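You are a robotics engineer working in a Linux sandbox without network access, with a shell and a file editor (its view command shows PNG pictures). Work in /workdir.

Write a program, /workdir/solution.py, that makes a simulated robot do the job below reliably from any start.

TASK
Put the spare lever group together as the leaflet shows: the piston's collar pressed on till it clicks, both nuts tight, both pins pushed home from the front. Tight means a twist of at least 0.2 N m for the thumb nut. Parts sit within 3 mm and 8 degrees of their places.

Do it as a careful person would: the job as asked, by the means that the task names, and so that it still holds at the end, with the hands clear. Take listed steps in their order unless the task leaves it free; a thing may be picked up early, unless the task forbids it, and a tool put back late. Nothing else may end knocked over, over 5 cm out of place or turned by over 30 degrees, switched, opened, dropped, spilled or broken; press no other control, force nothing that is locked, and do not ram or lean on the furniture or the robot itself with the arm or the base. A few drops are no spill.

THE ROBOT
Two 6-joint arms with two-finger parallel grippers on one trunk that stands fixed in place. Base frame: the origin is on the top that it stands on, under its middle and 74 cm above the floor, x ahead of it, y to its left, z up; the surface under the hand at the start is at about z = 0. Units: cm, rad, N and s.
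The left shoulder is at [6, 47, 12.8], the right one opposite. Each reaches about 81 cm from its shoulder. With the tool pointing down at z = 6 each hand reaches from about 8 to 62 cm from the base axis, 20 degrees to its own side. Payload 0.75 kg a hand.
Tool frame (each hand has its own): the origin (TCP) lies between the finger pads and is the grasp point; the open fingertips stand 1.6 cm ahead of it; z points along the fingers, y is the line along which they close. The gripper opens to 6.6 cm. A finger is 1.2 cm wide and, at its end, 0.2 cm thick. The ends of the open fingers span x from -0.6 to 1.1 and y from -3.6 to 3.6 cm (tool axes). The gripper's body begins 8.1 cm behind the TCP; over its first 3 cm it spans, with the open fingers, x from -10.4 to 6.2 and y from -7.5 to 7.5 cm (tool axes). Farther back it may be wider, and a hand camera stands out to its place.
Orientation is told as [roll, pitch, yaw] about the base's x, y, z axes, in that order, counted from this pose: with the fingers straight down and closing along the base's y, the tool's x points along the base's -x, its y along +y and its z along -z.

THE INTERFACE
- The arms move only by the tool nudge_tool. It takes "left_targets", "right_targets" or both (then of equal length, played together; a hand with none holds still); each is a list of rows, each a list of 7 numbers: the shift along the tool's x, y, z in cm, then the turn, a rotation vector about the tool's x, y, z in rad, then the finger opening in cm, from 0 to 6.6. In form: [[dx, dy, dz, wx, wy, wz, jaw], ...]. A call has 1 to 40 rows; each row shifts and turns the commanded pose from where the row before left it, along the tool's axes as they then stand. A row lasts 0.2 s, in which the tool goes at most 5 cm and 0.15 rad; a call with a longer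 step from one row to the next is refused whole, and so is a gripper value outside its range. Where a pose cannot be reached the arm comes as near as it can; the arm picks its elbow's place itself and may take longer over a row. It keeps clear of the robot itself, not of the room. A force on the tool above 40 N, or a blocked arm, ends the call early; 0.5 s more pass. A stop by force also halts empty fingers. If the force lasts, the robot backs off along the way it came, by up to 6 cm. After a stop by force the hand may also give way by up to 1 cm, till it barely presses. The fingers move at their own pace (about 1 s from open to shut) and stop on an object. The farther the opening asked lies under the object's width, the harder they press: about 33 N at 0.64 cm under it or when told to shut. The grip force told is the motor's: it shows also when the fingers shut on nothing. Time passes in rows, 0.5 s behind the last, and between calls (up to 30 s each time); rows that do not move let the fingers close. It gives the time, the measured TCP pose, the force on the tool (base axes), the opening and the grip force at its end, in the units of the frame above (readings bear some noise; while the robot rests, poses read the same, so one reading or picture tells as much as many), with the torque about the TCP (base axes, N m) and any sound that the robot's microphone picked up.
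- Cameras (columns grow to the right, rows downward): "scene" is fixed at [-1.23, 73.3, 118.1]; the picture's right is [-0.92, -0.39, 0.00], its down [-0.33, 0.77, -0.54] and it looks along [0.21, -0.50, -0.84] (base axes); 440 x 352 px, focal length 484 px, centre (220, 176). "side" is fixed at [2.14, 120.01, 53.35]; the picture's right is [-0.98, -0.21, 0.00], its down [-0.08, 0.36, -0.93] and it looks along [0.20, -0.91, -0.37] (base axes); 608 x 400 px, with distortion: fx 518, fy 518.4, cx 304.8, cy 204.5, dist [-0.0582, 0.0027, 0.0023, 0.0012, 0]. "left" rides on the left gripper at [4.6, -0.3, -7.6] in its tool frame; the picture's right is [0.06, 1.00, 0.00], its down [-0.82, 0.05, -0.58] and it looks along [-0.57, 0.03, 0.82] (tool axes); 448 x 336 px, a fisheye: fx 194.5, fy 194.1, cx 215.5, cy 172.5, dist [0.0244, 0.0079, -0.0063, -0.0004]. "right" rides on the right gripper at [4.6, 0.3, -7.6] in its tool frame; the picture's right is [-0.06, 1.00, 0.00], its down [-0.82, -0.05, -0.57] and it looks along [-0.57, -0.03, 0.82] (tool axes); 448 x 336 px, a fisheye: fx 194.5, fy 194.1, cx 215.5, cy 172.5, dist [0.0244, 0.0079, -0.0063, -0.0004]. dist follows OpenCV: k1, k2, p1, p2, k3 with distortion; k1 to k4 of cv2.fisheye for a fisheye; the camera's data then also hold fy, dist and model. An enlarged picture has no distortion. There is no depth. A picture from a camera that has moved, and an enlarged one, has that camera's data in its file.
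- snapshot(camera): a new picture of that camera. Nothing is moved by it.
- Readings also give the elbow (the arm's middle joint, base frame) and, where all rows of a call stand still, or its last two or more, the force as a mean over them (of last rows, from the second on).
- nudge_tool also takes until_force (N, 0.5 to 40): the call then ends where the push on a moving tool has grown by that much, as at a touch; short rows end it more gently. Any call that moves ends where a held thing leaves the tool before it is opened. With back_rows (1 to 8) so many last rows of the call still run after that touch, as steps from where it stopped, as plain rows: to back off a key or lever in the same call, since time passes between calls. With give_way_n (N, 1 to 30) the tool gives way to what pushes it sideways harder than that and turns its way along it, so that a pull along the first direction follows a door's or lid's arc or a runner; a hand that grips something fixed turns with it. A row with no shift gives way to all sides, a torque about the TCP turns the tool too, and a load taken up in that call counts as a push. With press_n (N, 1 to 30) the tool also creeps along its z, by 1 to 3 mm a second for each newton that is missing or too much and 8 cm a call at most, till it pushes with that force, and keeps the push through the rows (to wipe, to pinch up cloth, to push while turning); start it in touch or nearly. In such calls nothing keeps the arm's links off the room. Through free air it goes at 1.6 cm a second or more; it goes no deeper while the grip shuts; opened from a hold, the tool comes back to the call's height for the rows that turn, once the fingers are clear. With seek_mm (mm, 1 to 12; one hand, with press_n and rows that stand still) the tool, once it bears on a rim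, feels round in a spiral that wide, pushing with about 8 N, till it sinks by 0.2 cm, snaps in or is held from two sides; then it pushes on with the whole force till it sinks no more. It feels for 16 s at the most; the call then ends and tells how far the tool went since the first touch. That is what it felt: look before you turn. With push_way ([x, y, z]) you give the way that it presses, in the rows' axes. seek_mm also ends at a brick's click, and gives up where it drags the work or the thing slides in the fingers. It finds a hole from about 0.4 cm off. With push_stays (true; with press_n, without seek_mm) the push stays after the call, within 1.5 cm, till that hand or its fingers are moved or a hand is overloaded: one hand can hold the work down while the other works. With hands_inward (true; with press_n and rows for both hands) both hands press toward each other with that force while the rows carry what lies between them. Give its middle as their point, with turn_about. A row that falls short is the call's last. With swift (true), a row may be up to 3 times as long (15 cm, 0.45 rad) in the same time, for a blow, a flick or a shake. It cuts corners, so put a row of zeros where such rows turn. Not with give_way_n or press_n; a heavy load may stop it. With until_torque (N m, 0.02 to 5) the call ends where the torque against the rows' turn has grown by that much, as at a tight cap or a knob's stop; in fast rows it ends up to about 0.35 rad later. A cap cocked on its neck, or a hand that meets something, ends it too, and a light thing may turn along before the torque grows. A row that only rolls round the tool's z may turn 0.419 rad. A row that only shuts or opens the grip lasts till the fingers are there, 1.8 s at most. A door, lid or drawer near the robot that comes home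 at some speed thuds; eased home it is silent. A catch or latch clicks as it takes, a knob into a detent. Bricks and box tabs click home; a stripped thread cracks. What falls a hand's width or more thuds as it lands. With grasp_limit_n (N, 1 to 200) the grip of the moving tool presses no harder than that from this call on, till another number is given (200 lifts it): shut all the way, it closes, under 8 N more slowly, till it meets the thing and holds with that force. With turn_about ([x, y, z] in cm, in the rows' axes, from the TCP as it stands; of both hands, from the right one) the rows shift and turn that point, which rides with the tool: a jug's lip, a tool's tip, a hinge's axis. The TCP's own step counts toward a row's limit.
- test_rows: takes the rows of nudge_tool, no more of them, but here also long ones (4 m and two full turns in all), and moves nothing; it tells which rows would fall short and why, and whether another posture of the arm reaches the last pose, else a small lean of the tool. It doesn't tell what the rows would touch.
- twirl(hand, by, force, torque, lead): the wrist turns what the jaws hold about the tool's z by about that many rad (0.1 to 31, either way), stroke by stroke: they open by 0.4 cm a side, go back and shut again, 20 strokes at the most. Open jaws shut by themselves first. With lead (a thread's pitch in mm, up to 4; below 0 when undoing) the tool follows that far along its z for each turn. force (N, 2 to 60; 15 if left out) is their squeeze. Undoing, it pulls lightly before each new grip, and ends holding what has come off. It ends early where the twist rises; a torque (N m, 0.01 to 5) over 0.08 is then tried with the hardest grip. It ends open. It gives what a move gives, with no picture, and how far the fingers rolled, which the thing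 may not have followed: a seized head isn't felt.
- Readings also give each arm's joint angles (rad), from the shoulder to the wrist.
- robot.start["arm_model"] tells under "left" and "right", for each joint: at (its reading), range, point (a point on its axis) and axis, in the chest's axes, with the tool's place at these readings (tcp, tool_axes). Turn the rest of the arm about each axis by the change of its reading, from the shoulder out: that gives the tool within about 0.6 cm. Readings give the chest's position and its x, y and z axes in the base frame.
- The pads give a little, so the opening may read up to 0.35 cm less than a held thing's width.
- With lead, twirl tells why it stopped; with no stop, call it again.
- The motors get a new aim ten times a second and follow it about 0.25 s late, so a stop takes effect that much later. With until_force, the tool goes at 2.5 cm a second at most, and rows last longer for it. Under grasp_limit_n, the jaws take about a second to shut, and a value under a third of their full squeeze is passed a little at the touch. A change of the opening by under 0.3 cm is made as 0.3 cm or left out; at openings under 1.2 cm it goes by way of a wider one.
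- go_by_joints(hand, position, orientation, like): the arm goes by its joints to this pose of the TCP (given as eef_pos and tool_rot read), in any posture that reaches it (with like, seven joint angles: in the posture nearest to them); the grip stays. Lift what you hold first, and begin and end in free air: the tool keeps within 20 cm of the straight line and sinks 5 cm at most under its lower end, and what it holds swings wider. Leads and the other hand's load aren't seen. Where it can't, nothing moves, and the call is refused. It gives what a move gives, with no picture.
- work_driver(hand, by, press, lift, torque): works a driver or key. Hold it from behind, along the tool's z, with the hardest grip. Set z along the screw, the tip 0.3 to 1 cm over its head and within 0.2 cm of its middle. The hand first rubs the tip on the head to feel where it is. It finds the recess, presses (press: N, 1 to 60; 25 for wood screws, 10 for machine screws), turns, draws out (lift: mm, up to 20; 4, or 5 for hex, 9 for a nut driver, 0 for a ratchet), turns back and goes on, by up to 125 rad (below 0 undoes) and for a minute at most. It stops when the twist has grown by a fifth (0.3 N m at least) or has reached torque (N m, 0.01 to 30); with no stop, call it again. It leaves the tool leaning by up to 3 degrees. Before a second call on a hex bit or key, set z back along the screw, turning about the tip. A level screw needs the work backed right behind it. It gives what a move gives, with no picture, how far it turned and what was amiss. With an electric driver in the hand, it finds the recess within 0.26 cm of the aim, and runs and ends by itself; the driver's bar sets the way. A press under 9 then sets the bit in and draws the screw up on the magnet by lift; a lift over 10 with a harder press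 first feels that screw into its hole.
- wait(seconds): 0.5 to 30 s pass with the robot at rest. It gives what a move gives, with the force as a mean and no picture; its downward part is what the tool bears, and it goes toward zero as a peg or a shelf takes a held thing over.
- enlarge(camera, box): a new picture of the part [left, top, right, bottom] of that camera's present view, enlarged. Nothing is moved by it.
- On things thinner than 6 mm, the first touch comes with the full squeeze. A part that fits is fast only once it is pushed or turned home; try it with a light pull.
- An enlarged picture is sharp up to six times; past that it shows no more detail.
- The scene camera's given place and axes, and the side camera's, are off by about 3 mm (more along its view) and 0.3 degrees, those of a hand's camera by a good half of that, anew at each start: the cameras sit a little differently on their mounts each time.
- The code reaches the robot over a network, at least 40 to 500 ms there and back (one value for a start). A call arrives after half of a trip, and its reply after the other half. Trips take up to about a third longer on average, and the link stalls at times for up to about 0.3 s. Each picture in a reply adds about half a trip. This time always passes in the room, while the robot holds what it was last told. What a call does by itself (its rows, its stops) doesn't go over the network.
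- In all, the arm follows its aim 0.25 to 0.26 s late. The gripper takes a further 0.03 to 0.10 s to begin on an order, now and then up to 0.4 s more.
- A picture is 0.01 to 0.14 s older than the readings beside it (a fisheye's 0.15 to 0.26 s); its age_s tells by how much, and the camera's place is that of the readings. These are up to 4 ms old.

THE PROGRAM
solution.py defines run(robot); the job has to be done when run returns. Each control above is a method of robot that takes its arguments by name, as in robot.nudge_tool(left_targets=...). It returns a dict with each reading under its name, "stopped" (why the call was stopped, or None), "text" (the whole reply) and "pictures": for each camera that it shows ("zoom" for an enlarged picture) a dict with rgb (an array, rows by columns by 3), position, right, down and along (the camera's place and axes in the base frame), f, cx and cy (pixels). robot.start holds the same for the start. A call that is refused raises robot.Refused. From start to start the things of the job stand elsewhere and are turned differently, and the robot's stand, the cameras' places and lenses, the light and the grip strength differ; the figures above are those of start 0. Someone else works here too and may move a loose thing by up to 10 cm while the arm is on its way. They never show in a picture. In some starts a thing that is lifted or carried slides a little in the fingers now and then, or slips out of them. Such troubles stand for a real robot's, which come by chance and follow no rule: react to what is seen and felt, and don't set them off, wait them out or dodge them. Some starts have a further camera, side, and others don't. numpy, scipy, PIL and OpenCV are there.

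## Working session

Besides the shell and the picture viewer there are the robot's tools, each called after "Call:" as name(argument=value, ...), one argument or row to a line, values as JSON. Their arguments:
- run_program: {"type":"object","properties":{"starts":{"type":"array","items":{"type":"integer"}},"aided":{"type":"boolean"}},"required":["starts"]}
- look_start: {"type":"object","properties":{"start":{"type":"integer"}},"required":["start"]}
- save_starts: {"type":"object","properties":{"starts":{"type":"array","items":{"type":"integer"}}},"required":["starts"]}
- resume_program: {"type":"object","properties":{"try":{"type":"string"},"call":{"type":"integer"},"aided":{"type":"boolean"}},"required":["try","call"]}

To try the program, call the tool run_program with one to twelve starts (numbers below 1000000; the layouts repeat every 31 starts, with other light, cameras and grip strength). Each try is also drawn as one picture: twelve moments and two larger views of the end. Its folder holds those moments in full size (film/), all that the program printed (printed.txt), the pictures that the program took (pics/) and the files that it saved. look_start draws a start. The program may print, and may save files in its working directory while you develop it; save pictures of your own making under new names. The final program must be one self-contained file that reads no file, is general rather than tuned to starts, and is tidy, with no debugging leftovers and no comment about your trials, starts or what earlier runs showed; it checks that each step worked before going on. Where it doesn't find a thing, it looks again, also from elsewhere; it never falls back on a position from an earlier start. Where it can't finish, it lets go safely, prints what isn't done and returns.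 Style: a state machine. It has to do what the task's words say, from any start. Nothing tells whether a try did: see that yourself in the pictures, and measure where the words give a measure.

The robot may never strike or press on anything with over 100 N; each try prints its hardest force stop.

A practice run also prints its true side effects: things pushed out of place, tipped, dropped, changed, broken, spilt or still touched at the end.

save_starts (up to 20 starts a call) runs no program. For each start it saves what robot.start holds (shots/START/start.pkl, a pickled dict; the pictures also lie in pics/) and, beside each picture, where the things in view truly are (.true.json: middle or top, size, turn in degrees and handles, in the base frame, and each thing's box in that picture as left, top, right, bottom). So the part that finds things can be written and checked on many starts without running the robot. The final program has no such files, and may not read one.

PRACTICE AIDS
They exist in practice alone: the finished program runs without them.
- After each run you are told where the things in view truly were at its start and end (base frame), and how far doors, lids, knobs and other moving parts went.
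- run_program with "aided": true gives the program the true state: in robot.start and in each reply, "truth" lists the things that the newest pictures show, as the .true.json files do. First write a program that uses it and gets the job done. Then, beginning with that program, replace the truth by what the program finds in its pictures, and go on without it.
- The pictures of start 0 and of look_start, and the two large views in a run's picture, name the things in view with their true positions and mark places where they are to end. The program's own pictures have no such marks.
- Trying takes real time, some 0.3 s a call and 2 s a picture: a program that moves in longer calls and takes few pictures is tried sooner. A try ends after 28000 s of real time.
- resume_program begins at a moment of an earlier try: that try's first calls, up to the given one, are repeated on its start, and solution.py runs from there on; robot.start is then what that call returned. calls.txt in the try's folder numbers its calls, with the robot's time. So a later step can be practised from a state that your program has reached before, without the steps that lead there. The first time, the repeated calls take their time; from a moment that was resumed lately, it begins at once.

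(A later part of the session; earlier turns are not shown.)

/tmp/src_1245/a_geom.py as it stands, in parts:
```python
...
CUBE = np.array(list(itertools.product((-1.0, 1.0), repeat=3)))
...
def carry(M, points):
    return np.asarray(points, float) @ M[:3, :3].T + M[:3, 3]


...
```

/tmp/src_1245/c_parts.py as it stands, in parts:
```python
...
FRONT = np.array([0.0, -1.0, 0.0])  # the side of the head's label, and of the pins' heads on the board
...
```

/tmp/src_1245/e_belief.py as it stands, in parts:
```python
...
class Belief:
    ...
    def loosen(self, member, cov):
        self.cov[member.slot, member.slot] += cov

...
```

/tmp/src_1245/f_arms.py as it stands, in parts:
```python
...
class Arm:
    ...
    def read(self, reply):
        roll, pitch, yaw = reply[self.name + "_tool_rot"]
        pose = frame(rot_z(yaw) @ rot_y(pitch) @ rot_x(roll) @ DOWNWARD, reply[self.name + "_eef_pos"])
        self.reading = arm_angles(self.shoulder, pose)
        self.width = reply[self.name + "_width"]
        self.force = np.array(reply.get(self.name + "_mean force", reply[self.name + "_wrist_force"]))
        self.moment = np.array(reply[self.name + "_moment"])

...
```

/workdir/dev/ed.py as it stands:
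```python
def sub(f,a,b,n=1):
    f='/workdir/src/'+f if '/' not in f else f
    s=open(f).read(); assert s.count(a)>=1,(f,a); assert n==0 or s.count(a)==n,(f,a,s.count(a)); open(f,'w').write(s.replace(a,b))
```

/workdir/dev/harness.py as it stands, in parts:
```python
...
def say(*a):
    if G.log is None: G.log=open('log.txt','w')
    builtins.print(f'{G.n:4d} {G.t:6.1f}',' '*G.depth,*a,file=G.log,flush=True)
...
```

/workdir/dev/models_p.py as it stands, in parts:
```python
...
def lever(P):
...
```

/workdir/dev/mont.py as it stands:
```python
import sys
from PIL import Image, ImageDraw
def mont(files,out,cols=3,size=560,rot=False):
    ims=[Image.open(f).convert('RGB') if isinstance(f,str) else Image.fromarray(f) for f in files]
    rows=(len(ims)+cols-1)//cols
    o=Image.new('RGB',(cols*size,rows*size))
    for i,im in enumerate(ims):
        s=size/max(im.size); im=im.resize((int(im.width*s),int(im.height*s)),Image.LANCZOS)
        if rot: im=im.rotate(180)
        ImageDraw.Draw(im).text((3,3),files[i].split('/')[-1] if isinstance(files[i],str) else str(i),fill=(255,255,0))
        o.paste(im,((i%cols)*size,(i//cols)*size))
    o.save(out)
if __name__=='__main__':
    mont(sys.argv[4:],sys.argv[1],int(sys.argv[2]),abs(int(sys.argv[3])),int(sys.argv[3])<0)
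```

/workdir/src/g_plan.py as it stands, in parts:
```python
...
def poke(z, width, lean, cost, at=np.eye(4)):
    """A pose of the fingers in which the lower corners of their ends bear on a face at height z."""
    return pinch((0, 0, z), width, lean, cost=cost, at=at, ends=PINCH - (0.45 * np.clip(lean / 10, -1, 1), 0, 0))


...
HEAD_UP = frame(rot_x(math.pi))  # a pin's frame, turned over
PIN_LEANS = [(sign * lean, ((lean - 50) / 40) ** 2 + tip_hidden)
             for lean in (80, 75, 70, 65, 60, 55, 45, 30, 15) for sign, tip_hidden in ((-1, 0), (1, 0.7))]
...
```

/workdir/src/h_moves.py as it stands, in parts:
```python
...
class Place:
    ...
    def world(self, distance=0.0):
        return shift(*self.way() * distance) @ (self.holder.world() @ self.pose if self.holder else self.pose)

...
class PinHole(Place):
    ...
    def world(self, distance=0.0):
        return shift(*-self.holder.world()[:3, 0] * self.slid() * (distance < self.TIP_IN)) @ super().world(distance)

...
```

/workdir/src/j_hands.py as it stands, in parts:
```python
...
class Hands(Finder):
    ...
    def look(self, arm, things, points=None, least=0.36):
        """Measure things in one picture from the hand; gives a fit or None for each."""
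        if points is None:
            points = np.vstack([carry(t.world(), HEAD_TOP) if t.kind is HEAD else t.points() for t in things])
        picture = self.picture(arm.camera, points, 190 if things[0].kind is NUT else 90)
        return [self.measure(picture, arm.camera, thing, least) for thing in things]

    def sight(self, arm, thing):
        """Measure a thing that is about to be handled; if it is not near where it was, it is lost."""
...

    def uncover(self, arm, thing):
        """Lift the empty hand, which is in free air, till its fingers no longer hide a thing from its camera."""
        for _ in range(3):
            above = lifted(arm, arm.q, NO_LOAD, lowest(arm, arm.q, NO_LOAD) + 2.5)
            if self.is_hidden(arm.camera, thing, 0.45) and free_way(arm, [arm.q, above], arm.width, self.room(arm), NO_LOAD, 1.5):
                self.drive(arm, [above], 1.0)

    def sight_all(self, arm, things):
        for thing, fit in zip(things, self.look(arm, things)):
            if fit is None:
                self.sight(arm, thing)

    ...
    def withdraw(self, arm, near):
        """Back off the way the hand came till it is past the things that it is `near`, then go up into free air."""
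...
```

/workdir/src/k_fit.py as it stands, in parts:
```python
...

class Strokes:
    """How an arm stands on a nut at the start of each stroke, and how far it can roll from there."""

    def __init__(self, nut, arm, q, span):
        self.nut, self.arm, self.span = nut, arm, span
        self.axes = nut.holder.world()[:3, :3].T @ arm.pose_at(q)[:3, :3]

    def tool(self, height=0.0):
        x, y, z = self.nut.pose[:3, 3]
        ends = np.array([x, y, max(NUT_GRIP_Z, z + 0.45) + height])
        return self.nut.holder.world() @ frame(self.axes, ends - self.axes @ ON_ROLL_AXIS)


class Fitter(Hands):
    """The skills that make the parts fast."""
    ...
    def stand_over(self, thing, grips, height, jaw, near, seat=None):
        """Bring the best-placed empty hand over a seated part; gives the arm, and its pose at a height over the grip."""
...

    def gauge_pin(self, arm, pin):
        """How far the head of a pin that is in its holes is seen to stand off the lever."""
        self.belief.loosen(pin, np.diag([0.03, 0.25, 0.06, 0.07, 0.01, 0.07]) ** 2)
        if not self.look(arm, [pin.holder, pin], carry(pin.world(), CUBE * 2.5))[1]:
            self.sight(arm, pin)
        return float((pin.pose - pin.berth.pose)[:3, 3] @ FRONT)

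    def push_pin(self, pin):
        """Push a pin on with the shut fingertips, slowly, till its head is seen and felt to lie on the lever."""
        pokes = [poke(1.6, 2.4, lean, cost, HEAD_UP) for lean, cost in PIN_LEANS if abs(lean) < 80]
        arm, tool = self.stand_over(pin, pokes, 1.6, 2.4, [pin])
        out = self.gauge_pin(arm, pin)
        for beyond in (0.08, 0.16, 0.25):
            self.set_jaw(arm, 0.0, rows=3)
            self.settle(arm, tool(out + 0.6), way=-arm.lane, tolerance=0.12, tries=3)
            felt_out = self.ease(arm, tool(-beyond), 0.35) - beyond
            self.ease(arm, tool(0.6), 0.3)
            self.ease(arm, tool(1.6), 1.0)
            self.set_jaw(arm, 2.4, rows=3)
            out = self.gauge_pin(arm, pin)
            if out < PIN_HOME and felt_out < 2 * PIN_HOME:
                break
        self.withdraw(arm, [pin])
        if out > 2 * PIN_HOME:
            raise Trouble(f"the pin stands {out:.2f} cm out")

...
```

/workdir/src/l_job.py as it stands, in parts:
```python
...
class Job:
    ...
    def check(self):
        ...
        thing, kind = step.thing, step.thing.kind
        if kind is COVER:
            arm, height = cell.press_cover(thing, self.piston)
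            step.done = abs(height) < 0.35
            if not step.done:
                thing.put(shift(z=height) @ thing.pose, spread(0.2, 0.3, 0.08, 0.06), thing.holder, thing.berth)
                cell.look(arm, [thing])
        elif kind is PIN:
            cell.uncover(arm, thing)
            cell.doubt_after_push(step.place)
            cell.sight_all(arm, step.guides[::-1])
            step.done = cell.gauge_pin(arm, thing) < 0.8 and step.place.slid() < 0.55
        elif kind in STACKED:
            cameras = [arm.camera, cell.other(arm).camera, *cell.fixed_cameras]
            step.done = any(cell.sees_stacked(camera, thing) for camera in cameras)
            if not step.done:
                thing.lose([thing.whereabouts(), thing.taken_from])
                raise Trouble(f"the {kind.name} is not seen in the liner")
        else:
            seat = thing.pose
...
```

```bash
cd /workdir; awk '$1>=931 && $1<=1052' runs/102_start211/log.txt | cut -c1-190 | grep -v "^ *[0-9]* *[0-9.]* *\(ease\|settle\)" | head -150; ls runs/102_start211 | head -60 | tr '\n' ' '
```

```text
 931    0.0  STATE fetch | put a pin in | real 708 cpu 1
 931    0.0  take(pin,_)
 932 1552.3   . nudge r 1  pos [43.49 -3.62 21.59] F [ 0.6 -0.9 -1.3] M [-0.11  0.24  0.09] w 2.74 0.1  
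 932 1552.3   approach(right,_)
 932 1552.3    park(left)
 932 1552.3    travel(right,_,_)
 933 1558.8     . nudge r 29  pos [ 28.17 -37.78  19.85] F [5.8 1.5 2.3] M [-0.07 -0.16 -0.12] w 2.74 0.0  
 933 1558.8     check_table(right)
 935 1561.5     . nudge r 8  pos [ 28.29 -37.9    9.55] F [-0.1 -2.4  4.6] M [-0.01  0.23  0.16] w 2.74 0.1  
 935 1561.5   sight(right,parts board)
 936 1561.5      see parts board OK score 0.66 n 350 chi 2.6 off [ 0.   -0.11 -0.13] [ 0.1  0.3 -0.2] sd 0.14 err [-0.03 -0.17 -0.01] tilt 0.1/0 yaw -59.6/-60.0 cpu 0.2
 936 1561.5   sight(right,pin)
 937 1561.5      see pin OK score 0.52 n 123 chi 6.0 off [-0.02  0.01  0.17] [-0.8  0.6 -0.2] sd 0.12 err [ 0.17 -0.05 -0.09] tilt 89.8/91 yaw -59.3/-60.0 cpu 0.1
 938 1564.5   . nudge r 8  pos [ 28.39 -37.95   4.62] F [0.4 0.6 4.4] M [0.04 0.15 0.15] w 2.74 0.0  
 938 1564.5   sight(right,pin)
 939 1564.5      see pin OK score 0.55 n 158 chi 3.4 off [-0.05 -0.01  0.08] [-0.7 -0.5  0.4] sd 0.11 err [ 0.25 -0.05 -0.1 ] tilt 89.7/91 yaw -59.5/-60.0 cpu 0.1
 940 1566.1    . nudge r 3  pos [ 29.02 -37.77   4.59] F [-1.7 -0.8  2.5] M [0.07 0.19 0.17] w 2.74 0.1  
 941 1567.5    . nudge r 4  pos [ 29.75 -37.23   4.69] F [-5.7 -0.3 -1.1] M [-0.04 -0.13 -0.14] w 2.74 0.1  
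 942 1569.0    . nudge r 4  pos [ 30.38 -36.8    4.78] F [-6.8 -2.3  0.3] M [0.16 0.18 0.08] w 2.74 0.1  
 943 1570.5    . nudge r 4  pos [ 31.04 -36.51   4.77] F [-5.6 -2.8  0.9] M [0.08 0.17 0.14] w 2.74 0.0  
 943 1570.5    -> -0.02
 944 1571.3   . nudge r 1  pos [ 31.04 -36.52   4.76] F [ 1.9  0.1 -1.8] M [ 0.03 -0.04 -0.04] w 2.74 0.0  
 945 1573.2   . nudge r 1 {'grasp_limit_n': 4.0} pos [ 31.   -36.48   4.79] F [1.9 1.6 1.2] M [-0.04  0.02  0.07] w 1.3 5.7  
 945 1573.2   draw_out(right,_,_)
 946 1574.5     . nudge r 3  pos [ 30.67 -36.68   4.78] F [3.7 2.  0. ] M [-0.16 -0.18 -0.07] w 1.3 5.4  
 947 1575.7     . nudge r 3  pos [ 30.3  -36.9    4.76] F [ 1.   2.7 -0.7] M [-0.03 -0.23 -0.19] w 1.3 4.8  
 947 1575.7     -> 0.12
 948 1575.7      see parts board OK score 0.66 n 301 chi 1.8 off [-0.03  0.05  0.04] [-0.2 -0.2 -0.1] sd 0.48 err [ 0.04 -0.15 -0.02] tilt 0.1/0 yaw -59.7/-60.0 cpu 0.7
 948 1575.7      see pin OK score 0.55 n 69 chi 0.6 off [-0.02  0.04  0.09] [-0.3 -0.2  0.1] sd 0.16 err [ 0.24 -0.01 -0.2 ] tilt 90.8/90 yaw -132.1/-59.0 cpu 0.0
 949 1577.9     . nudge r 3  pos [ 29.99 -37.11   4.75] F [2.  2.6 0. ] M [-0.06 -0.22 -0.18] w 1.3 5.3  
 950 1579.4     . nudge r 4  pos [ 29.21 -37.43   4.71] F [7.1 1.5 0.4] M [0.12 0.16 0.03] w 1.3 5.1  
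 950 1579.4     -> -0.06
 951 1579.4      see parts board OK score 0.67 n 172 chi 0.3 off [ 0.    0.01 -0.02] [ 0.   0.1 -0.1] sd 0.48 err [ 0.03 -0.15 -0.01] tilt 0.1/0 yaw -59.5/-60.0 cpu 0.5
 951 1579.4      see pin OK score 0.59 n 102 chi 0.2 off [ 0.01  0.02 -0.02] [-0.8  0.3 -0.2] sd 0.13 err [ 0.21  0.02 -0.19] tilt 88.9/92 yaw -134.4/-60.0 cpu 0.1
 952 1581.5     . nudge r 3  pos [ 28.94 -37.72   4.67] F [ 6.9  1.9 -0.3] M [-0.18 -0.15 -0.08] w 1.3 5.8  
 953 1582.7     . nudge r 3  pos [ 28.59 -37.91   4.77] F [ 7.2  2.4 -0.2] M [-0.05 -0.15 -0.17] w 1.3 5.4  
 954 1584.0     . nudge r 3  pos [ 28.1  -38.12   4.76] F [ 6.8  1.3 -0.4] M [-0.06 -0.16 -0.18] w 1.3 5.9  
 954 1584.0     -> -0.08
 955 1584.0      see parts board OK score 0.67 n 182 chi 1.1 off [ 0.03  0.01 -0.03] [-0.1 -0.  -0. ] sd 0.48 err [-0.03 -0.15 -0.02] tilt 0.1/0 yaw -59.5/-60.0 cpu 0.5
 955 1584.0      see pin OK score 0.55 n 118 chi 0.0 off [ 0.   -0.01  0.  ] [ 0.3  0.  -0. ] sd 0.12 err [ 0.17  0.02 -0.16] tilt 88.9/92 yaw -134.5/-60.0 cpu 0.1
 956 1586.3    . nudge r 4 {'grasp_limit_n': 200} pos [ 28.11 -38.12   4.77] F [ 2.9 -1.8 -0.4] M [0.04 0.15 0.18] w 1.22 27.8  
 957 1588.3   . nudge r 7  pos [ 27.96 -38.09   8.85] F [ 0.   0.5 -6.5] M [ 0.05 -0.21 -0.14] w 1.22 27.9  
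 958 1588.3     see pin OK score 0.60 n 192 chi 0.1 off [-0.01 -0.   -0.02] [ 0.  -0.1  0.1] sd 0.09 err [ 0.2  -0.05 -0.18] tilt 88.7/93 yaw -135.2/-61.0 cpu 0.2
 958 1588.3  PLAN right cost 1.82 grip 0.84 home
 958 1588.3  STATE fit | put a pin in | real 730 cpu 4
 958 1588.3  bring(right,_,_)
 958 1588.3   approach(right,_)
 958 1588.3    park(left)
 958 1588.3    travel(right,_,_)
 959 1597.6     . nudge r 40  pos [ 43.33 -17.51  21.24] F [-8.7 -1.7 -0.7] M [-0.16 -0.11 -0.12] w 1.22 28.7  
 960 1601.0     . nudge r 14  pos [ 46.49 -13.98  19.14] F [-8.6 -2.9  0.4] M [-0.25 -0.07 -0.19] w 1.22 28.3  
 960 1601.0     check_table(right)
 962 1602.7     . nudge r 4  pos [ 48.3  -11.74  18.42] F [-7.9 -4.3  1.5] M [0.03 0.01 0.24] w 1.22 28.2  
 963 1602.7     see pin OK score 0.55 n 194 chi 0.1 off [-0.    0.01  0.  ] [ 0.1 -0.1  0.1] sd 0.07 err [-0.05  0.02 -0.08] tilt 88.7/91 yaw -100.7/-95.0 cpu 0.2
 964 1602.7     see lever OK score 0.57 n 284 chi 2.6 off [ 0.14  0.1  -0.12] [-0.1 -0.3 -0. ] sd 0.17 err [ 0.   -0.23  0.  ] tilt 1.4/0 yaw 79.3/79.0 cpu 0.2
 964 1602.7     see group head OK score 0.53 n 316 chi 9.3 off [-0.04  0.04  0.22] [ 0.5 -0.4 -0.1] sd 0.11 err [ 0.12 -0.21  0.03] tilt 0.1/0 yaw 78.9/79.0 cpu 0.1
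 965 1605.7   . nudge r 7  pos [ 48.27 -11.71  15.15] F [2.4 1.1 2.5] M [-0.21 -0.05 -0.18] w 1.22 28.8  
 966 1605.7     see pin OK score 0.61 n 193 chi 0.0 off [-0.  0.  0.] [-0.1 -0.   0.1] sd 0.07 err [-0.04  0.05 -0.03] tilt 88.2/92 yaw -100.9/-93.0 cpu 0.2
 967 1605.7     see lever OK score 0.57 n 320 chi 0.9 off [ 0.03 -0.03  0.02] [-0.   0.1  0. ] sd 0.07 err [-0.   -0.17 -0.04] tilt 1.3/0 yaw 78.9/79.0 cpu 0.2
 967 1605.7     see group head OK score 0.49 n 357 chi 9.9 off [ 0.02 -0.07  0.09] [ 0.  -0.2 -0.3] sd 0.05 err [ 0.1  -0.18  0.03] tilt 0.1/0 yaw 78.8/79.0 cpu 0.2
 968 1608.0   . nudge r 3  pos [ 47.64 -11.29  15.25] F [-6.  -2.  -0.3] M [-0.06 -0.01 -0.21] w 1.22 28.1  
 969 1609.1   . nudge r 2  pos [ 47.64 -11.27  15.28] F [-3.1 -0.8 -0.6] M [-0.17 -0.01 -0.08] w 1.22 27.8  
 970 1610.2   . nudge r 2  pos [ 47.68 -11.29  15.36] F [-4.  -1.6 -0.3] M [-0.08 -0.01  0.08] w 1.22 28.1  
 971 1611.2   . nudge r 2  pos [ 47.74 -11.41  15.25] F [-4.9 -1.1 -0.2] M [ 0.03  0.01 -0.15] w 1.22 27.8  
 972 1612.3   . nudge r 2  pos [ 47.75 -11.41  15.27] F [-4.2 -1.4 -0.9] M [ 0.05  0.01 -0.02] w 1.22 27.9  
 973 1614.3    . nudge r 7  pos [ 46.81 -11.39  15.27] F [12.   4.3 -5.6] M [0.09 0.   0.13] w 1.22 27.6  
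 974 1615.6    . nudge r 2  pos [ 46.78 -11.38  15.3 ] F [ 5.5  3.6 -1.6] M [-0.23 -0.04 -0.35] w 1.22 28.3  
 975 1616.7    . nudge r 2  pos [ 46.72 -11.36  15.33] F [-0.5  2.8 -3. ] M [-0.16 -0.07 -0.49] w 1.22 28.3  
 975 1616.7    -> 0.23
 976 1617.9    . nudge r 3  pos [ 46.01 -11.1   15.25] F [ 9.7  3.4 -3.8] M [-0.02  0.    0.09] w 1.22 28.6  
 977 1619.2    . nudge r 3  pos [ 45.3  -11.    15.31] F [10.9  6.2 -5. ] M [ 0.09  0.05 -0.04] w 1.22 28.1  
 978 1620.5    . nudge r 3  pos [ 44.7  -10.92  15.34] F [12.8  8.4 -5.7] M [0.13 0.01 0.06] w 1.22 28.3  
 978 1620.5    -> -0.09
 978 1620.5  let_go(right,_,_)
 979 1621.3   . nudge r 1  pos [ 44.69 -10.91  15.34] F [ 4.5  3.9 -2.1] M [ 0.1   0.01 -0.11] w 1.22 28.5  
 980 1622.8   . nudge r 3 {'grasp_limit_n': 200} pos [ 44.68 -10.92  15.35] F [ 3.6  1.7 -2.3] M [-0.12 -0.02 -0.21] w 2.74 0.1  
 980 1622.8   withdraw(right,_)
 981 1624.8    . nudge r 7  pos [ 46.29 -11.43  18.39] F [-1.2 -0.1 -4.3] M [0.16 0.03 0.14] w 2.74 0.0  
 981 1624.8  STATE check | put a pin in | real 754 cpu 6
 982 1626.3  . nudge r 4  pos [ 46.18 -11.55  20.92] F [-0.6 -0.9 -4.9] M [0.16 0.   0.16] w 2.74 0.0  
 983 1627.8  . nudge r 4  pos [ 46.18 -11.59  23.34] F [-0.4 -0.6 -4.3] M [0.18 0.02 0.15] w 2.74 0.1  
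 984 1627.8    see group head OK score 0.56 n 188 chi 3.4 off [-0.07  0.01 -0.17] [ 0.1  0.2 -0.1] sd 0.13 err [ 0.15 -0.26  0.03] tilt 0.1/0 yaw 78.7/79.0 cpu 0.3
 984 1627.8    see lever OK score 0.61 n 378 chi 8.2 off [ 0.06 -0.02 -0.07] [ 0.3  0.8 -0.3] sd 0.24 err [ 0.1  -0.18 -0.05] tilt 0.6/0 yaw 78.5/78.0 cpu 0.1
 985 1627.8    see lever OK score 0.64 n 371 chi 5.8 off [ 0.05  0.   -0.03] [ 0.   0.6 -0.4] sd 0.06 err [ 0.11 -0.19 -0.06] tilt 0.1/0 yaw 78.5/78.0 cpu 0.3
 985 1627.8    see pin OK score 0.67 n 64 chi 3.2 off [ 0.12 -0.02 -0.01] [-0.1 -3.7  2.2] sd 0.23 err [ 0.06 -0.18 -0.12] tilt 85.9/94 yaw -101.5/-84.0 cpu 0.2
 985 1627.8  CHECKPOINT 17 985
 985 1627.8  STATE fetch | put a pin in | real 756 cpu 7
 985 1627.8  take(pin,_)
 986 1632.5   . nudge r 1  pos [ 46.22 -11.61  23.58] F [ 2.3  1.  -3.4] M [0.1  0.01 0.07] w 2.74 0.1  
 986 1632.5   approach(right,_)
 986 1632.5    park(left)
 986 1632.5    travel(right,_,_)
 987 1641.4     . nudge r 40  pos [ 31.7  -39.11  19.76] F [6.1 0.7 3.2] M [ 0.03  0.13 -0.02] w 2.74 0.0  
 988 1643.8     . nudge r 9  pos [ 30.38 -42.    19.38] F [5.1 1.1 4. ] M [-0.01  0.28  0.04] w 2.74 0.2  
 988 1643.8     check_table(right)
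 990 1646.3     . nudge r 8  pos [ 30.69 -41.86   9.19] F [1.5 0.  3.2] M [0.03 0.11 0.  ] w 2.74 0.0  
 990 1646.3   sight(right,parts board)
 991 1646.3      see parts board OK score 0.69 n 358 chi 0.6 off [-0.02  0.05  0.03] [-0.1 -0.2  0.1] sd 0.14 err [-0.03 -0.19 -0.02] tilt 0.1/0 yaw -59.8/-60.0 cpu 0.2
 991 1646.3   sight(right,pin)
 992 1646.3      see pin OK score 0.51 n 128 chi 9.6 off [-0.03  0.05 -0.01] [-2.2 -0.1  0.2] sd 0.12 err [ 0.05 -0.12 -0.05] tilt 89.5/91 yaw -59.8/-60.0 cpu 0.1
 993 1649.2   . nudge r 7  pos [ 30.51 -42.02   4.81] F [-0.1 -0.3  4.9] M [-0.02  0.19  0.07] w 2.74 0.1  
 993 1649.2   sight(right,pin)
 994 1649.2      see pin OK score 0.51 n 157 chi 6.4 off [ 0.04  0.04 -0.  ] [-1.8 -0.1  0.2] sd 0.11 err [ 0.03 -0.08 -0.05] tilt 89.2/91 yaw -59.9/-60.0 cpu 0.1
 995 1650.8    . nudge r 3  pos [ 31.02 -41.69   4.81] F [-1.8 -0.1  2.7] M [-0.02  0.21  0.09] w 2.74 0.0  
 996 1652.3    . nudge r 4  pos [ 31.81 -41.4    4.71] F [-5.4 -0.9 -2. ] M [ 0.03 -0.19 -0.07] w 2.74 0.0  
 997 1653.8    . nudge r 4  pos [ 32.56 -40.92   4.68] F [-7.  -2.1  0.9] M [0.05 0.25 0.04] w 2.74 0.2  
 998 1655.0    . nudge r 3  pos [ 33.21 -40.56   4.84] F [-6.4 -1.5 -0.2] M [ 0.04  0.12 -0.01] w 2.74 0.0  
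 998 1655.0    -> -0.07
 999 1655.9   . nudge r 1  pos [ 33.24 -40.55   4.86] F [-1.5  0.3 -1.7] M [ 0.02 -0.07 -0.05] w 2.74 0.0  
1000 1657.8   . nudge r 1 {'grasp_limit_n': 4.0} pos [ 33.23 -40.56   4.84] F [-1.5 -0.8 -0.6] M [ 0.04 -0.13 -0.06] w 1.33 4.6  
1000 1657.8   draw_out(right,_,_)
1001 1659.0     . nudge r 3  pos [ 33.06 -40.65   4.79] F [ 1.6  2.1 -0.1] M [-0.03 -0.26  0.02] w 1.33 5.5  
1002 1660.7     . nudge r 4  pos [ 32.3  -41.12   4.77] F [ 7.  1. -1.] M [0.07 0.22 0.07] w 1.33 5.2  
1002 1660.7     -> -0.10
1003 1660.7      see parts board OK score 0.73 n 179 chi 1.4 off [-0.09 -0.02  0.01] [ 0.2 -0.1  0.1] sd 0.50 err [ 0.02 -0.16 -0.02] tilt 0.1/0 yaw -59.9/-60.0 cpu 0.6
1003 1660.7      see pin OK score 0.52 n 77 chi 1.9 off [-0.01 -0.04  0.19] [-0.5 -0.3  0.3] sd 0.16 err [ 0.18 -0.07 -0.23] tilt 88.9/92 yaw -150.3/-61.0 cpu 0.0
1004 1662.8     . nudge r 3  pos [ 31.97 -41.22   4.76] F [8.  0.2 0.5] M [0.08 0.22 0.  ] w 1.33 4.9  
1005 1664.1     . nudge r 3  pos [ 31.41 -41.47   4.75] F [7.3 2.  0.2] M [-0.02 -0.17  0.  ] w 1.33 4.8  
1005 1664.1     -> -0.03
1006 1664.1      see parts board OK score 0.71 n 186 chi 0.7 off [0.05 0.03 0.01] [0.1 0.  0.1] sd 0.50 err [ 0.02 -0.11 -0.02] tilt 0.1/0 yaw -60.0/-60.0 cpu 0.5
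1006 1664.1      see pin OK score 0.58 n 108 chi 0.5 off [-0.01  0.01  0.02] [-1.  -0.5  0.5] sd 0.13 err [ 0.12 -0.03 -0.14] tilt 87.7/93 yaw -151.0/-62.0 cpu 0.1
1007 1666.2     . nudge r 3  pos [ 31.07 -41.69   4.79] F [6.8 2.3 0.3] M [-0.1  -0.23 -0.02] w 1.33 5.0  
1008 1667.5     . nudge r 3  pos [ 30.69 -41.98   4.72] F [ 6.7  2.8 -0.3] M [-0.09 -0.22 -0.01] w 1.33 5.1  
1009 1668.7     . nudge r 3  pos [ 30.34 -42.1    4.84] F [6.8 1.7 0.2] M [-0.07 -0.26 -0.03] w 1.33 5.1  
1009 1668.7     -> 0.02
1010 1668.7      see parts board OK score 0.69 n 192 chi 0.4 off [ 0.02 -0.01 -0.03] [0.  0.1 0. ] sd 0.50 err [-0.01 -0.11 -0.02] tilt 0.1/0 yaw -59.9/-60.0 cpu 0.4
1010 1668.7      see pin OK score 0.55 n 137 chi 0.4 off [-0.    0.03 -0.02] [-1.8 -0.1  0.2] sd 0.12 err [ 0.14 -0.08 -0.12] tilt 86.2/92 yaw -150.6/-61.0 cpu 0.1
1011 1670.9    . nudge r 4 {'grasp_limit_n': 200} pos [ 30.33 -42.11   4.86] F [1.7 1.1 0.7] M [-0.08 -0.15 -0.01] w 1.22 31.9  
1012 1673.0   . nudge r 7  pos [ 30.31 -42.14   8.83] F [ 0.9 -0.1 -6.4] M [ 0.04 -0.25 -0.05] w 1.22 31.9  
1013 1673.0     see pin OK score 0.55 n 195 chi 1.6 off [-0.   -0.02  0.08] [-1.   0.2 -0.1] sd 0.08 err [ 0.18 -0.07 -0.2 ] tilt 85.3/92 yaw -150.4/-62.0 cpu 0.2
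1013 1673.0  PLAN right cost 3.75 grip 0.95 home
1013 1673.0  STATE fit | put a pin in | real 779 cpu 12
1013 1673.0  bring(right,_,_)
1013 1673.0   approach(right,_)
1013 1673.0    park(left)
1013 1673.0    travel(right,_,_)
1014 1682.3     . nudge r 40  pos [ 44.49 -14.74  23.74] F [-9.1 -3.7 -1.7] M [-0.01  0.01  0.23] w 1.22 32.0  
1015 1686.6     . nudge r 18  pos [49.31 -7.47 20.93] F [-9.2 -4.   0.2] M [-0.1  -0.03 -0.01] w 1.22 31.5  
1015 1686.6     check_table(right)
1017 1688.1     . nudge r 3  pos [49.1  -7.31 18.49] F [2.  0.7 3.8] M [-0.19 -0.01 -0.14] w 1.22 31.6  
1018 1688.1     see pin OK score 0.61 n 198 chi 11.0 off [ 0.    0.05 -0.21] [ 1.6  0.1 -0.2] sd 0.07 err [-0.01 -0.03 -0.07] tilt 90.2/90 yaw -102.6/-105.0 cpu 0.2
1019 1688.1     see lever OK score 0.51 n 130 chi 2.5 off [0.01 0.03 0.07] [0.3 0.1 0.2] sd 0.16 err [ 0.09 -0.18 -0.06] tilt 0.1/0 yaw 78.2/78.0 cpu 0.1
1019 1688.1     see group head OK score 0.59 n 265 chi 3.5 off [-0.02  0.01  0.03] [-0.6 -0.2  0.1] sd 0.13 err [ 0.17 -0.23  0.03] tilt 0.1/0 yaw 78.8/79.0 cpu 0.1
1020 1690.9   . nudge r 6  pos [49.1  -7.02 15.37] F [-9.6 -3.6  2.5] M [-0.1   0.02 -0.22] w 1.22 32.0  
1021 1690.9     see pin OK score 0.60 n 206 chi 1.4 off [ 0.    0.01 -0.07] [ 0.7  0.1 -0.1] sd 0.07 err [-0.03 -0.14 -0.16] tilt 89.9/90 yaw -102.0/-102.0 cpu 0.2
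1022 1690.9     see lever OK score 0.56 n 240 chi 6.5 off [0.11 0.05 0.  ] [0.1 0.1 0.1] sd 0.07 err [ 0.06 -0.19 -0.08] tilt 0.1/0 yaw 78.6/78.0 cpu 0.2
1022 1690.9     see group head OK score 0.51 n 312 chi 5.3 off [0.05 0.05 0.07] [-0.  -0.1 -0. ] sd 0.05 err [ 0.11 -0.25  0.03] tilt 0.0/0 yaw 78.7/79.0 cpu 0.1
1023 1693.2   . nudge r 3  pos [48.5  -6.78 15.42] F [ 5.3  2.3 -0.4] M [-0.11  0.01 -0.28] w 1.22 31.8  
1024 1694.3   . nudge r 2  pos [48.39 -6.77 15.28] F [-4.1 -2.4 -0.8] M [-0.09 -0.01 -0.24] w 1.22 32.0  
1025 1695.3   . nudge r 2  pos [48.37 -6.77 15.27] F [ 0.1  0.7 -1.3] M [ 0.    0.05 -0.03] w 1.22 31.7  
calls.pkl calls.txt ck_17.pkl ck_t1049.pkl ck_t1154.pkl ck_t1274.pkl ck_t1393.pkl film film.png log.txt pics printed.txt solution.py v0936.jpg v0937.jpg v0939.jpg v0948.jpg v0951.jpg v0955.jpg v0958.jpg v0963.jpg v0964.jpg v0966.jpg v0967.jpg v0984.jpg v0985.jpg v0991.jpg v0992.jpg v0994.jpg v1003.jpg v1006.jpg v1010.jpg v1013.jpg v1018.jpg v1019.jpg v1021.jpg v1022.jpg v1030.jpg v1031.jpg v1046.jpg v1047.jpg v1048.jpg v1049.jpg v1055.jpg v1056.jpg v1057.jpg v1058.jpg v1061.jpg v1062.jpg v1063.jpg v1064.jpg v1072.jpg v1073.jpg v1074.jpg v1075.jpg v1084.jpg v1085.jpg v1086.jpg v1087.jpg v1096.jpg 
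```

View /workdir/runs/102_start211/film.png

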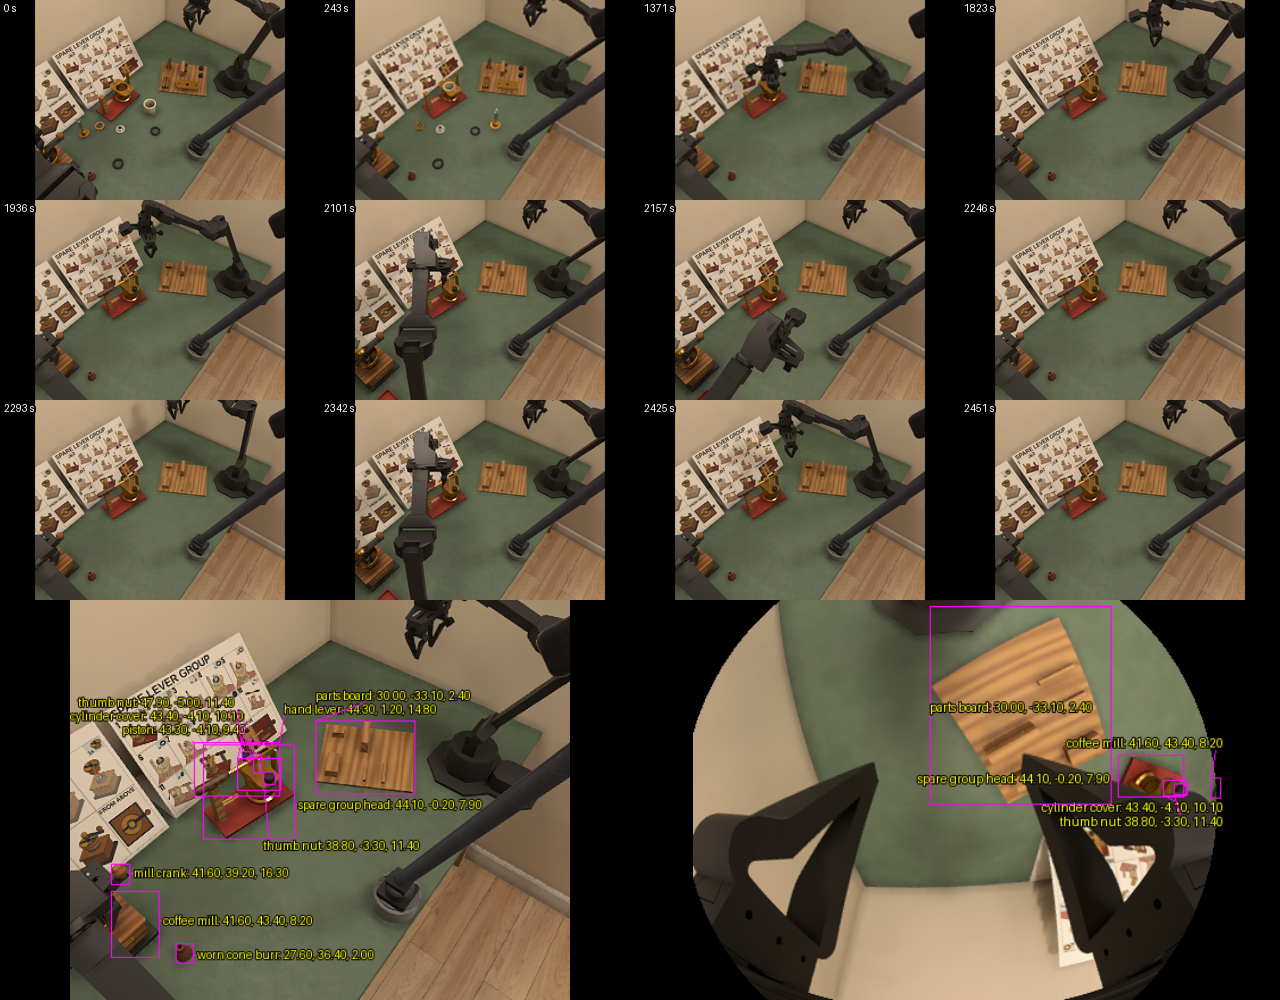

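```bash
cd /workdir; awk '$1>=1026 && $1<=1100' runs/102_start211/log.txt | cut -c1-190 | grep -v "nudge r [123] \|park\|travel" | head -70; cd runs/102_start211; python3 ../../dev/mont.py /tmp/m.png 4 380 v1031.jpg v1046.jpg v1047.jpg v1048.jpg v1049.jpg v1056.jpg v1062.jpg v1073.jpg
```

```text
1027 1697.5     settled across 0.06 along 0.13 turn 1.5 band [1.07 0.89 0.95 0.86 0.96 1.03]
1027 1697.5   ease(right,_,1.20,_)
1028 1699.5    . nudge r 7  pos [47.74 -7.   15.07] F [14.4  3.5 -6. ] M [0.09 0.   0.15] w 1.22 31.8  
1028 1699.5    -> 0.58
1028 1699.5   ease(right,_,1.20,_)
1029 1701.6    . nudge r 7  pos [49.05 -7.07 15.21] F [-3.9 -1.3  0.4] M [ 0.07 -0.03 -0.07] w 1.22 32.2  
1029 1701.6    -> -0.03
1030 1701.6     see pin OK score 0.60 n 210 chi 0.2 off [ 0.01  0.   -0.03] [ 0.4  0.2 -0.2] sd 0.13 err [ 0.03 -0.15  0.06] tilt 90.2/90 yaw -101.6/-102.0 cpu 0.2
1031 1701.6     see lever OK score 0.62 n 258 chi 1.6 off [-0.03  0.03  0.07] [-0.4  0.  -0. ] sd 0.11 err [ 0.05 -0.17 -0.06] tilt 0.2/0 yaw 78.9/79.0 cpu 0.2
1031 1701.6     see group head OK score 0.52 n 317 chi 2.3 off [-0.01 -0.04  0.02] [ 0.3 -0.1 -0.1] sd 0.06 err [ 0.05 -0.21  0.03] tilt 0.0/0 yaw 78.8/79.0 cpu 0.1
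1036 1708.4     settled across 0.04 along 0.17 turn 1.4 band [1.17 0.89 0.95 0.92 0.96 1.08]
1036 1708.4   ease(right,_,1.20,_)
1037 1710.4    . nudge r 7  pos [47.13 -6.65 15.3 ] F [ 9.6  4.2 -4.7] M [ 0.08 -0.02  0.26] w 1.22 32.1  
1037 1710.4    -> -0.01
1037 1710.4   ease(right,_,0.90,_)
1038 1712.0    . nudge r 4  pos [46.31 -6.49 15.35] F [10.4  4.4 -4.5] M [0.1  0.03 0.23] w 1.22 32.0  
1039 1713.5    . nudge r 4  pos [45.65 -6.3  15.32] F [10.2  4.1 -3.9] M [ 0.12 -0.03  0.26] w 1.22 32.7  
1039 1713.5    -> 0.02
1039 1713.5  let_go(right,_,_)
1041 1715.8   withdraw(right,_)
1042 1718.7    . nudge r 11  pos [47.46 -6.63 21.3 ] F [-0.9 -1.  -4.8] M [0.15 0.   0.16] w 2.74 0.0  
1042 1718.7  STATE check | put a pin in | real 812 cpu 15
1043 1720.2  . nudge r 4  pos [47.45 -6.66 23.82] F [-0.7 -0.5 -5.3] M [0.18 0.01 0.19] w 2.74 0.1  
1044 1721.6  . nudge r 4  pos [47.48 -6.66 26.36] F [ 0.2 -0.6 -5. ] M [0.15 0.   0.16] w 2.74 0.1  
1045 1723.1  . nudge r 4  pos [47.43 -6.65 28.82] F [ 0.  -0.8 -3.5] M [0.18 0.02 0.24] w 2.74 0.1  
1046 1723.1    see group head OK score 0.68 n 92 chi 2.9 off [ 0.04 -0.11 -0.16] [ 0.2  0.1 -0. ] sd 0.14 err [ 0.17 -0.19  0.03] tilt 0.0/0 yaw 78.6/79.0 cpu 0.3
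1046 1723.1    see lever OK score 0.62 n 211 chi 8.4 off [-0.07  0.04 -0.1 ] [-0.7 -0.1 -0.2] sd 0.09 err [ 0.17 -0.24 -0.06] tilt 0.1/0 yaw 79.0/79.0 cpu 0.1
1047 1723.1    see lever OK score 0.80 n 72 chi 1.5 off [-0.02  0.04  0.  ] [-0.1 -0.  -0. ] sd 0.06 err [ 0.15 -0.26 -0.06] tilt 0.1/0 yaw 79.1/79.0 cpu 0.2
1047 1723.1    see pin NONE
1047 1723.1  sight(right,pin)
1048 1723.1     see pin NONE
1049 1723.1     see pin NONE
1049 1723.1  TRACE sight < gauge_pin < check
1049 1723.1  CHECKPOINT t1049 1049
1049 1723.1  PRINT Trouble while trying to put a pin in: the pin is not where it was
1049 1723.1  STATE recover | put a pin in | real 817 cpu 15
1049 1723.1  check_load(left,_)
1049 1723.1  retreat(left)
1049 1723.1  check_load(right,_)
1049 1723.1  retreat(right)
1049 1723.1  STATE search | put a pin in | real 817 cpu 15
1049 1723.1  search()
1050 1726.2   . nudge l 3  pos [26.06 47.38 29.95] F [ 1.2 -0.9  1.3] M [0.03 0.16 0.01] w 6.59 0.0  
1051 1728.0   search_with(left)
1052 1728.0    seen_at_haunt(left,pin)
1052 1728.0     -> False
1052 1728.0    spot(left,pin,_)
1052 1728.0     -> False
1052 1728.0   search_with(right)
1053 1728.0    seen_at_haunt(right,pin)
1053 1728.0     -> False
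1053 1728.0    spot(right,pin,_)
1053 1728.0     -> False
1053 1728.0   search_with(scene)
1054 1728.0    seen_at_haunt(scene,pin)
1055 1728.0       see pin REJECTED score 0.42 n 41 chi 2.2 off [-0.26  0.02 -0.01] [0.  0.8 1.1] sd 0.28 err [-0.09 -0.26 -0.04] tilt 90.0/94 yaw 79.2/-82.0 cpu 0.1
1056 1728.0       see pin REJECTED score 0.47 n 41 chi 0.7 off [-0.26 -0.01  0.07] [-2.5  2.8  0.1] sd 1.01 err [-0.09 -0.26 -0.04] tilt 90.0/94 yaw 79.2/-82.0 cpu 0.2
1057 1728.0       see pin REJECTED score 0.42 n 40 chi 2.5 off [-0.27  0.03 -0.01] [0.1 0.8 1.3] sd 0.28 err [-0.09 -0.26 -0.04] tilt 90.0/94 yaw -100.8/-82.0 cpu 0.1
1058 1728.0       see pin REJECTED score 0.43 n 40 chi 0.3 off [-0.27  0.01  0.04] [-0.6  1.9  1.4] sd 1.01 err [-0.09 -0.26 -0.04] tilt 90.0/94 yaw -100.8/-82.0 cpu 0.2
1058 1728.0     -> False
1058 1728.0    spot(scene,pin,_)
1058 1728.0     -> False
1059 1728.0    spot(scene,pin,_,parts board)
1059 1728.0        rate scene pin [ 44.61 -36.18] 0.06 edges 0.18
1059 1728.0        rate scene pin [ 25.78 -47.57] 0.14 edges 0.32
1059 1728.0        rate scene pin [ 14.66 -29.97] 0.03 edges 0.09
1059 1728.0        rate scene pin [ 35.27 -18.48] 0.06 edges 0.16
1059 1728.0        rate scene pin [ 23.43 -44.31] 0.03 edges 0.08
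1059 1728.0        rate scene pin [ 14.71 -30.87] 0.08 edges 0.19
1059 1728.0     -> False
```

View /tmp/m.png

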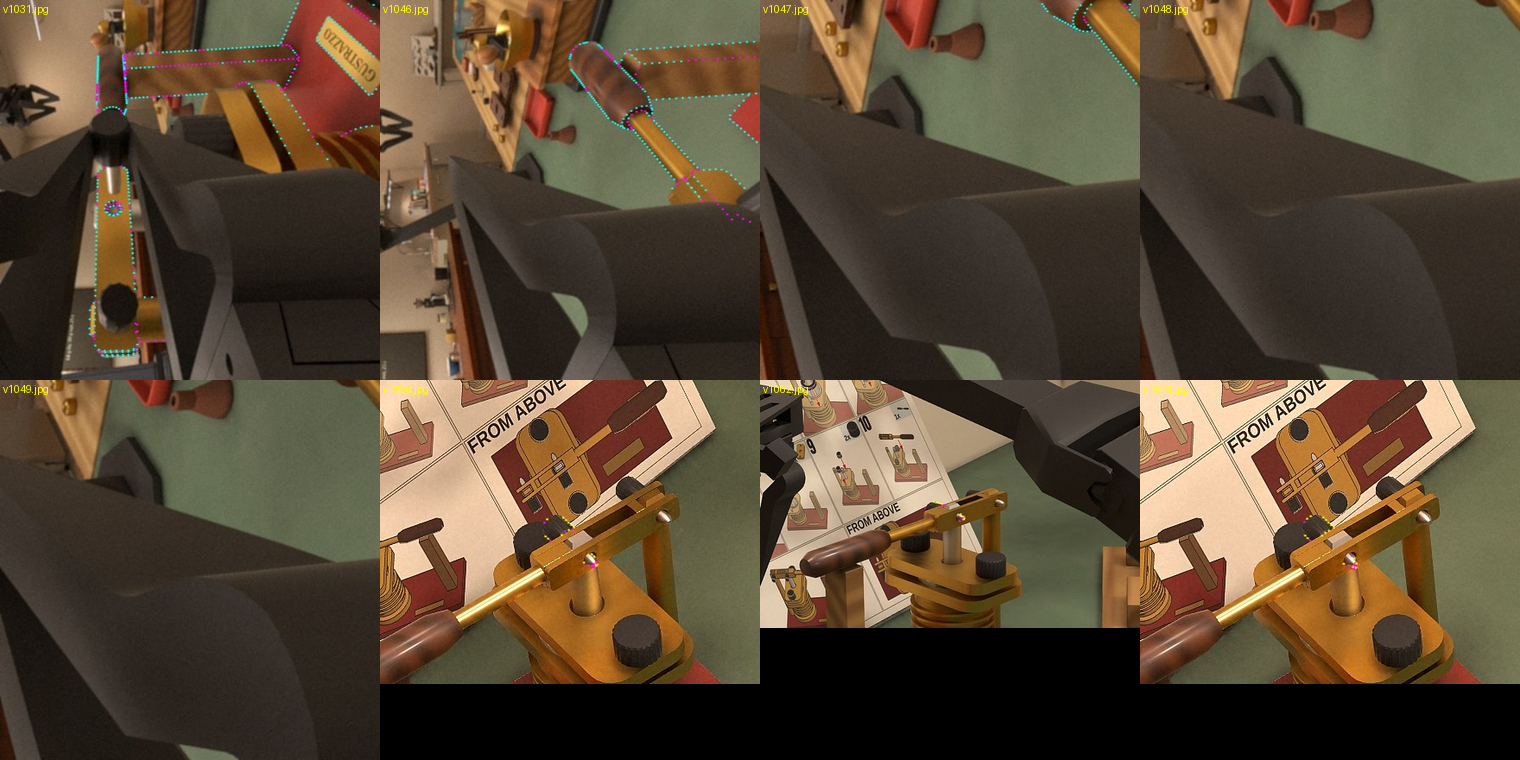

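```bash
cd /workdir; python3 - <<'E'
exec(open('dev/ed.py').read())
s=open('src/j_hands.py').read(); a=s.index('    def uncover('); b=s.index('    def sight_all('); open('src/j_hands.py','w').write(s[:a]+s[b:])
sub('l_job.py','''            cell.uncover(arm, thing)
''','')
sub('l_job.py','cell.gauge_pin(arm, thing) < 0.8','cell.check_pin(arm, thing) < 0.8')
sub('k_fit.py','''    def gauge_pin(self, arm, pin):
        """How far the head of a pin that is in its holes is seen to stand off the lever."""
        self.belief.loosen(pin, np.diag([0.03, 0.25, 0.06, 0.07, 0.01, 0.07]) ** 2)
        if not self.look(arm, [pin.holder, pin], carry(pin.world(), CUBE * 2.5))[1]:
            self.sight(arm, pin)
        return float((pin.pose - pin.berth.pose)[:3, 3] @ FRONT)
''','''    def face_pin(self, pin):
        """Bring the open fingertips of a hand before the head of a pin that is in its holes."""
        pokes = [poke(1.6, 2.4, lean, cost, HEAD_UP) for lean, cost in PIN_LEANS if abs(lean) < 80]
        return self.stand_over(pin, pokes, 1.6, 2.4, [pin])

    def sees_pin(self, arm, pin):
        self.belief.loosen(pin, np.diag([0.03, 0.25, 0.06, 0.07, 0.01, 0.07]) ** 2)
        return self.look(arm, [pin.holder, pin], carry(pin.world(), CUBE * 2.5))[1] is not None

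    def gauge_pin(self, arm, pin):
        if not self.sees_pin(arm, pin):
            self.sight(arm, pin)
        return stand_off(pin)

    def check_pin(self, arm, pin):
        """How far a pin that has just been let go stands out; it is looked at from close by if a finger hides it."""
        if not self.sees_pin(arm, pin):
            arm, _ = self.face_pin(pin)
            self.gauge_pin(arm, pin)
            self.withdraw(arm, [pin])
        return stand_off(pin)
''')
sub('k_fit.py','''        pokes = [poke(1.6, 2.4, lean, cost, HEAD_UP) for lean, cost in PIN_LEANS if abs(lean) < 80]
        arm, tool = self.stand_over(pin, pokes, 1.6, 2.4, [pin])
        out =''','''        arm, tool = self.face_pin(pin)
        out =''')
sub('k_fit.py','''class Strokes:
''','''def stand_off(pin):
    """How far the head of a pin that is in its holes stands off the lever."""
    return float((pin.pose - pin.berth.pose)[:3, 3] @ FRONT)


class Strokes:
''')
E
cat > dev/x15.py <<'E'
# the first look at a pin that was let go is taken to fail
_sees_pin=Fitter.sees_pin
def sees_pin(self,arm,pin):
    if sys._getframe(1).f_code.co_name=='check_pin': say('BLIND'); return False
    return _sees_pin(self,arm,pin)
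Fitter.sees_pin=sees_pin
E
awk 'length>130' src/*.py; python3 dev/build.py x7.py x13.py x15.py tries=3 "among='063:211:16 058:149:16 055:118:16'" more=9
```

```text
3184 lines
```

Call:
resume_program(
  try="063_start211",
  call=931,
  aided=true,
)

```text
start 211: the program ran to its end; ended at 1820 s after 188 calls; force stops 0; side effects: none; picture: runs/103_start211/film.png
truly, at the start (base frame, cm): spare group head middle [46.1, 2.4, 7.9], turned 91.0 degrees; cylinder liner middle [30.1, -3.8, 3.2], turned 19.0 degrees; piston middle [45.8, 25.0, 6.4], turned -109.0 degrees; piston seal middle [23.2, 25.9, 0.4], turned 177.0 degrees; piston seal middle [20.9, 3.6, 0.4], turned 124.0 degrees; spacer ring middle [43.3, 17.8, 0.4], turned 10.0 degrees; cylinder cover middle [24.6, -28.6, 2.3], turned -60.0 degrees; hand lever middle [37.8, -28.6, 3.9], turned -60.0 degrees; cross pin middle [31.8, -35.4, 3.4], turned -60.0 degrees; cross pin middle [34.3, -39.7, 3.4], turned -60.0 degrees; piston collar middle [34.4, 13.0, 0.8], turned 103.0 degrees; thumb nut middle [23.0, -39.9, 1.6], turned -60.0 degrees; thumb nut middle [26.0, -45.1, 1.6], turned -60.0 degrees; crank nut middle [41.6, 43.4, 16.3], turned -90.0 degrees; mill hopper middle [41.6, 43.4, 11.5], turned -90.0 degrees; mill crank middle [41.6, 39.2, 16.3], turned -90.0 degrees
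truly, at the end (base frame, cm): spare group head middle [44.1, -0.2, 7.9], turned 79.0 degrees; piston middle [43.3, -4.1, 9.4], turned 79.0 degrees; cylinder cover middle [43.4, -4.1, 10.1], turned 79.0 degrees; hand lever middle [44.4, 1.2, 14.8], turned 79.0 degrees; cross pin middle [42.8, -8.9, 14.8], turned 52.0 degrees; cross pin middle [43.8, -4.2, 14.8], turned 47.0 degrees; thumb nut middle [38.8, -3.3, 11.4], turned 83.0 degrees; thumb nut middle [47.9, -5.0, 11.4], turned 103.0 degrees; crank nut middle [41.6, 43.4, 16.3], turned -90.0 degrees; mill crank middle [41.6, 39.2, 16.3], turned -90.0 degrees; mill hopper middle [41.6, 43.4, 11.5], turned -90.0 degrees; ring burr middle [41.6, 43.4, 8.0], turned -90.0 degrees; cone burr middle [41.6, 43.4, 8.6], turned -90.0 degrees; scrap tray middle [26.6, 50.4, 1.0], turned -90.0 degrees; worn cone burr middle [27.6, 36.4, 2.0], turned -90.0 degrees; coffee mill middle [41.6, 43.4, 8.2], turned -90.0 degrees
[1119] The lever group is put together.
calls 1119 t 1819.5 real 189 cpu 19
```

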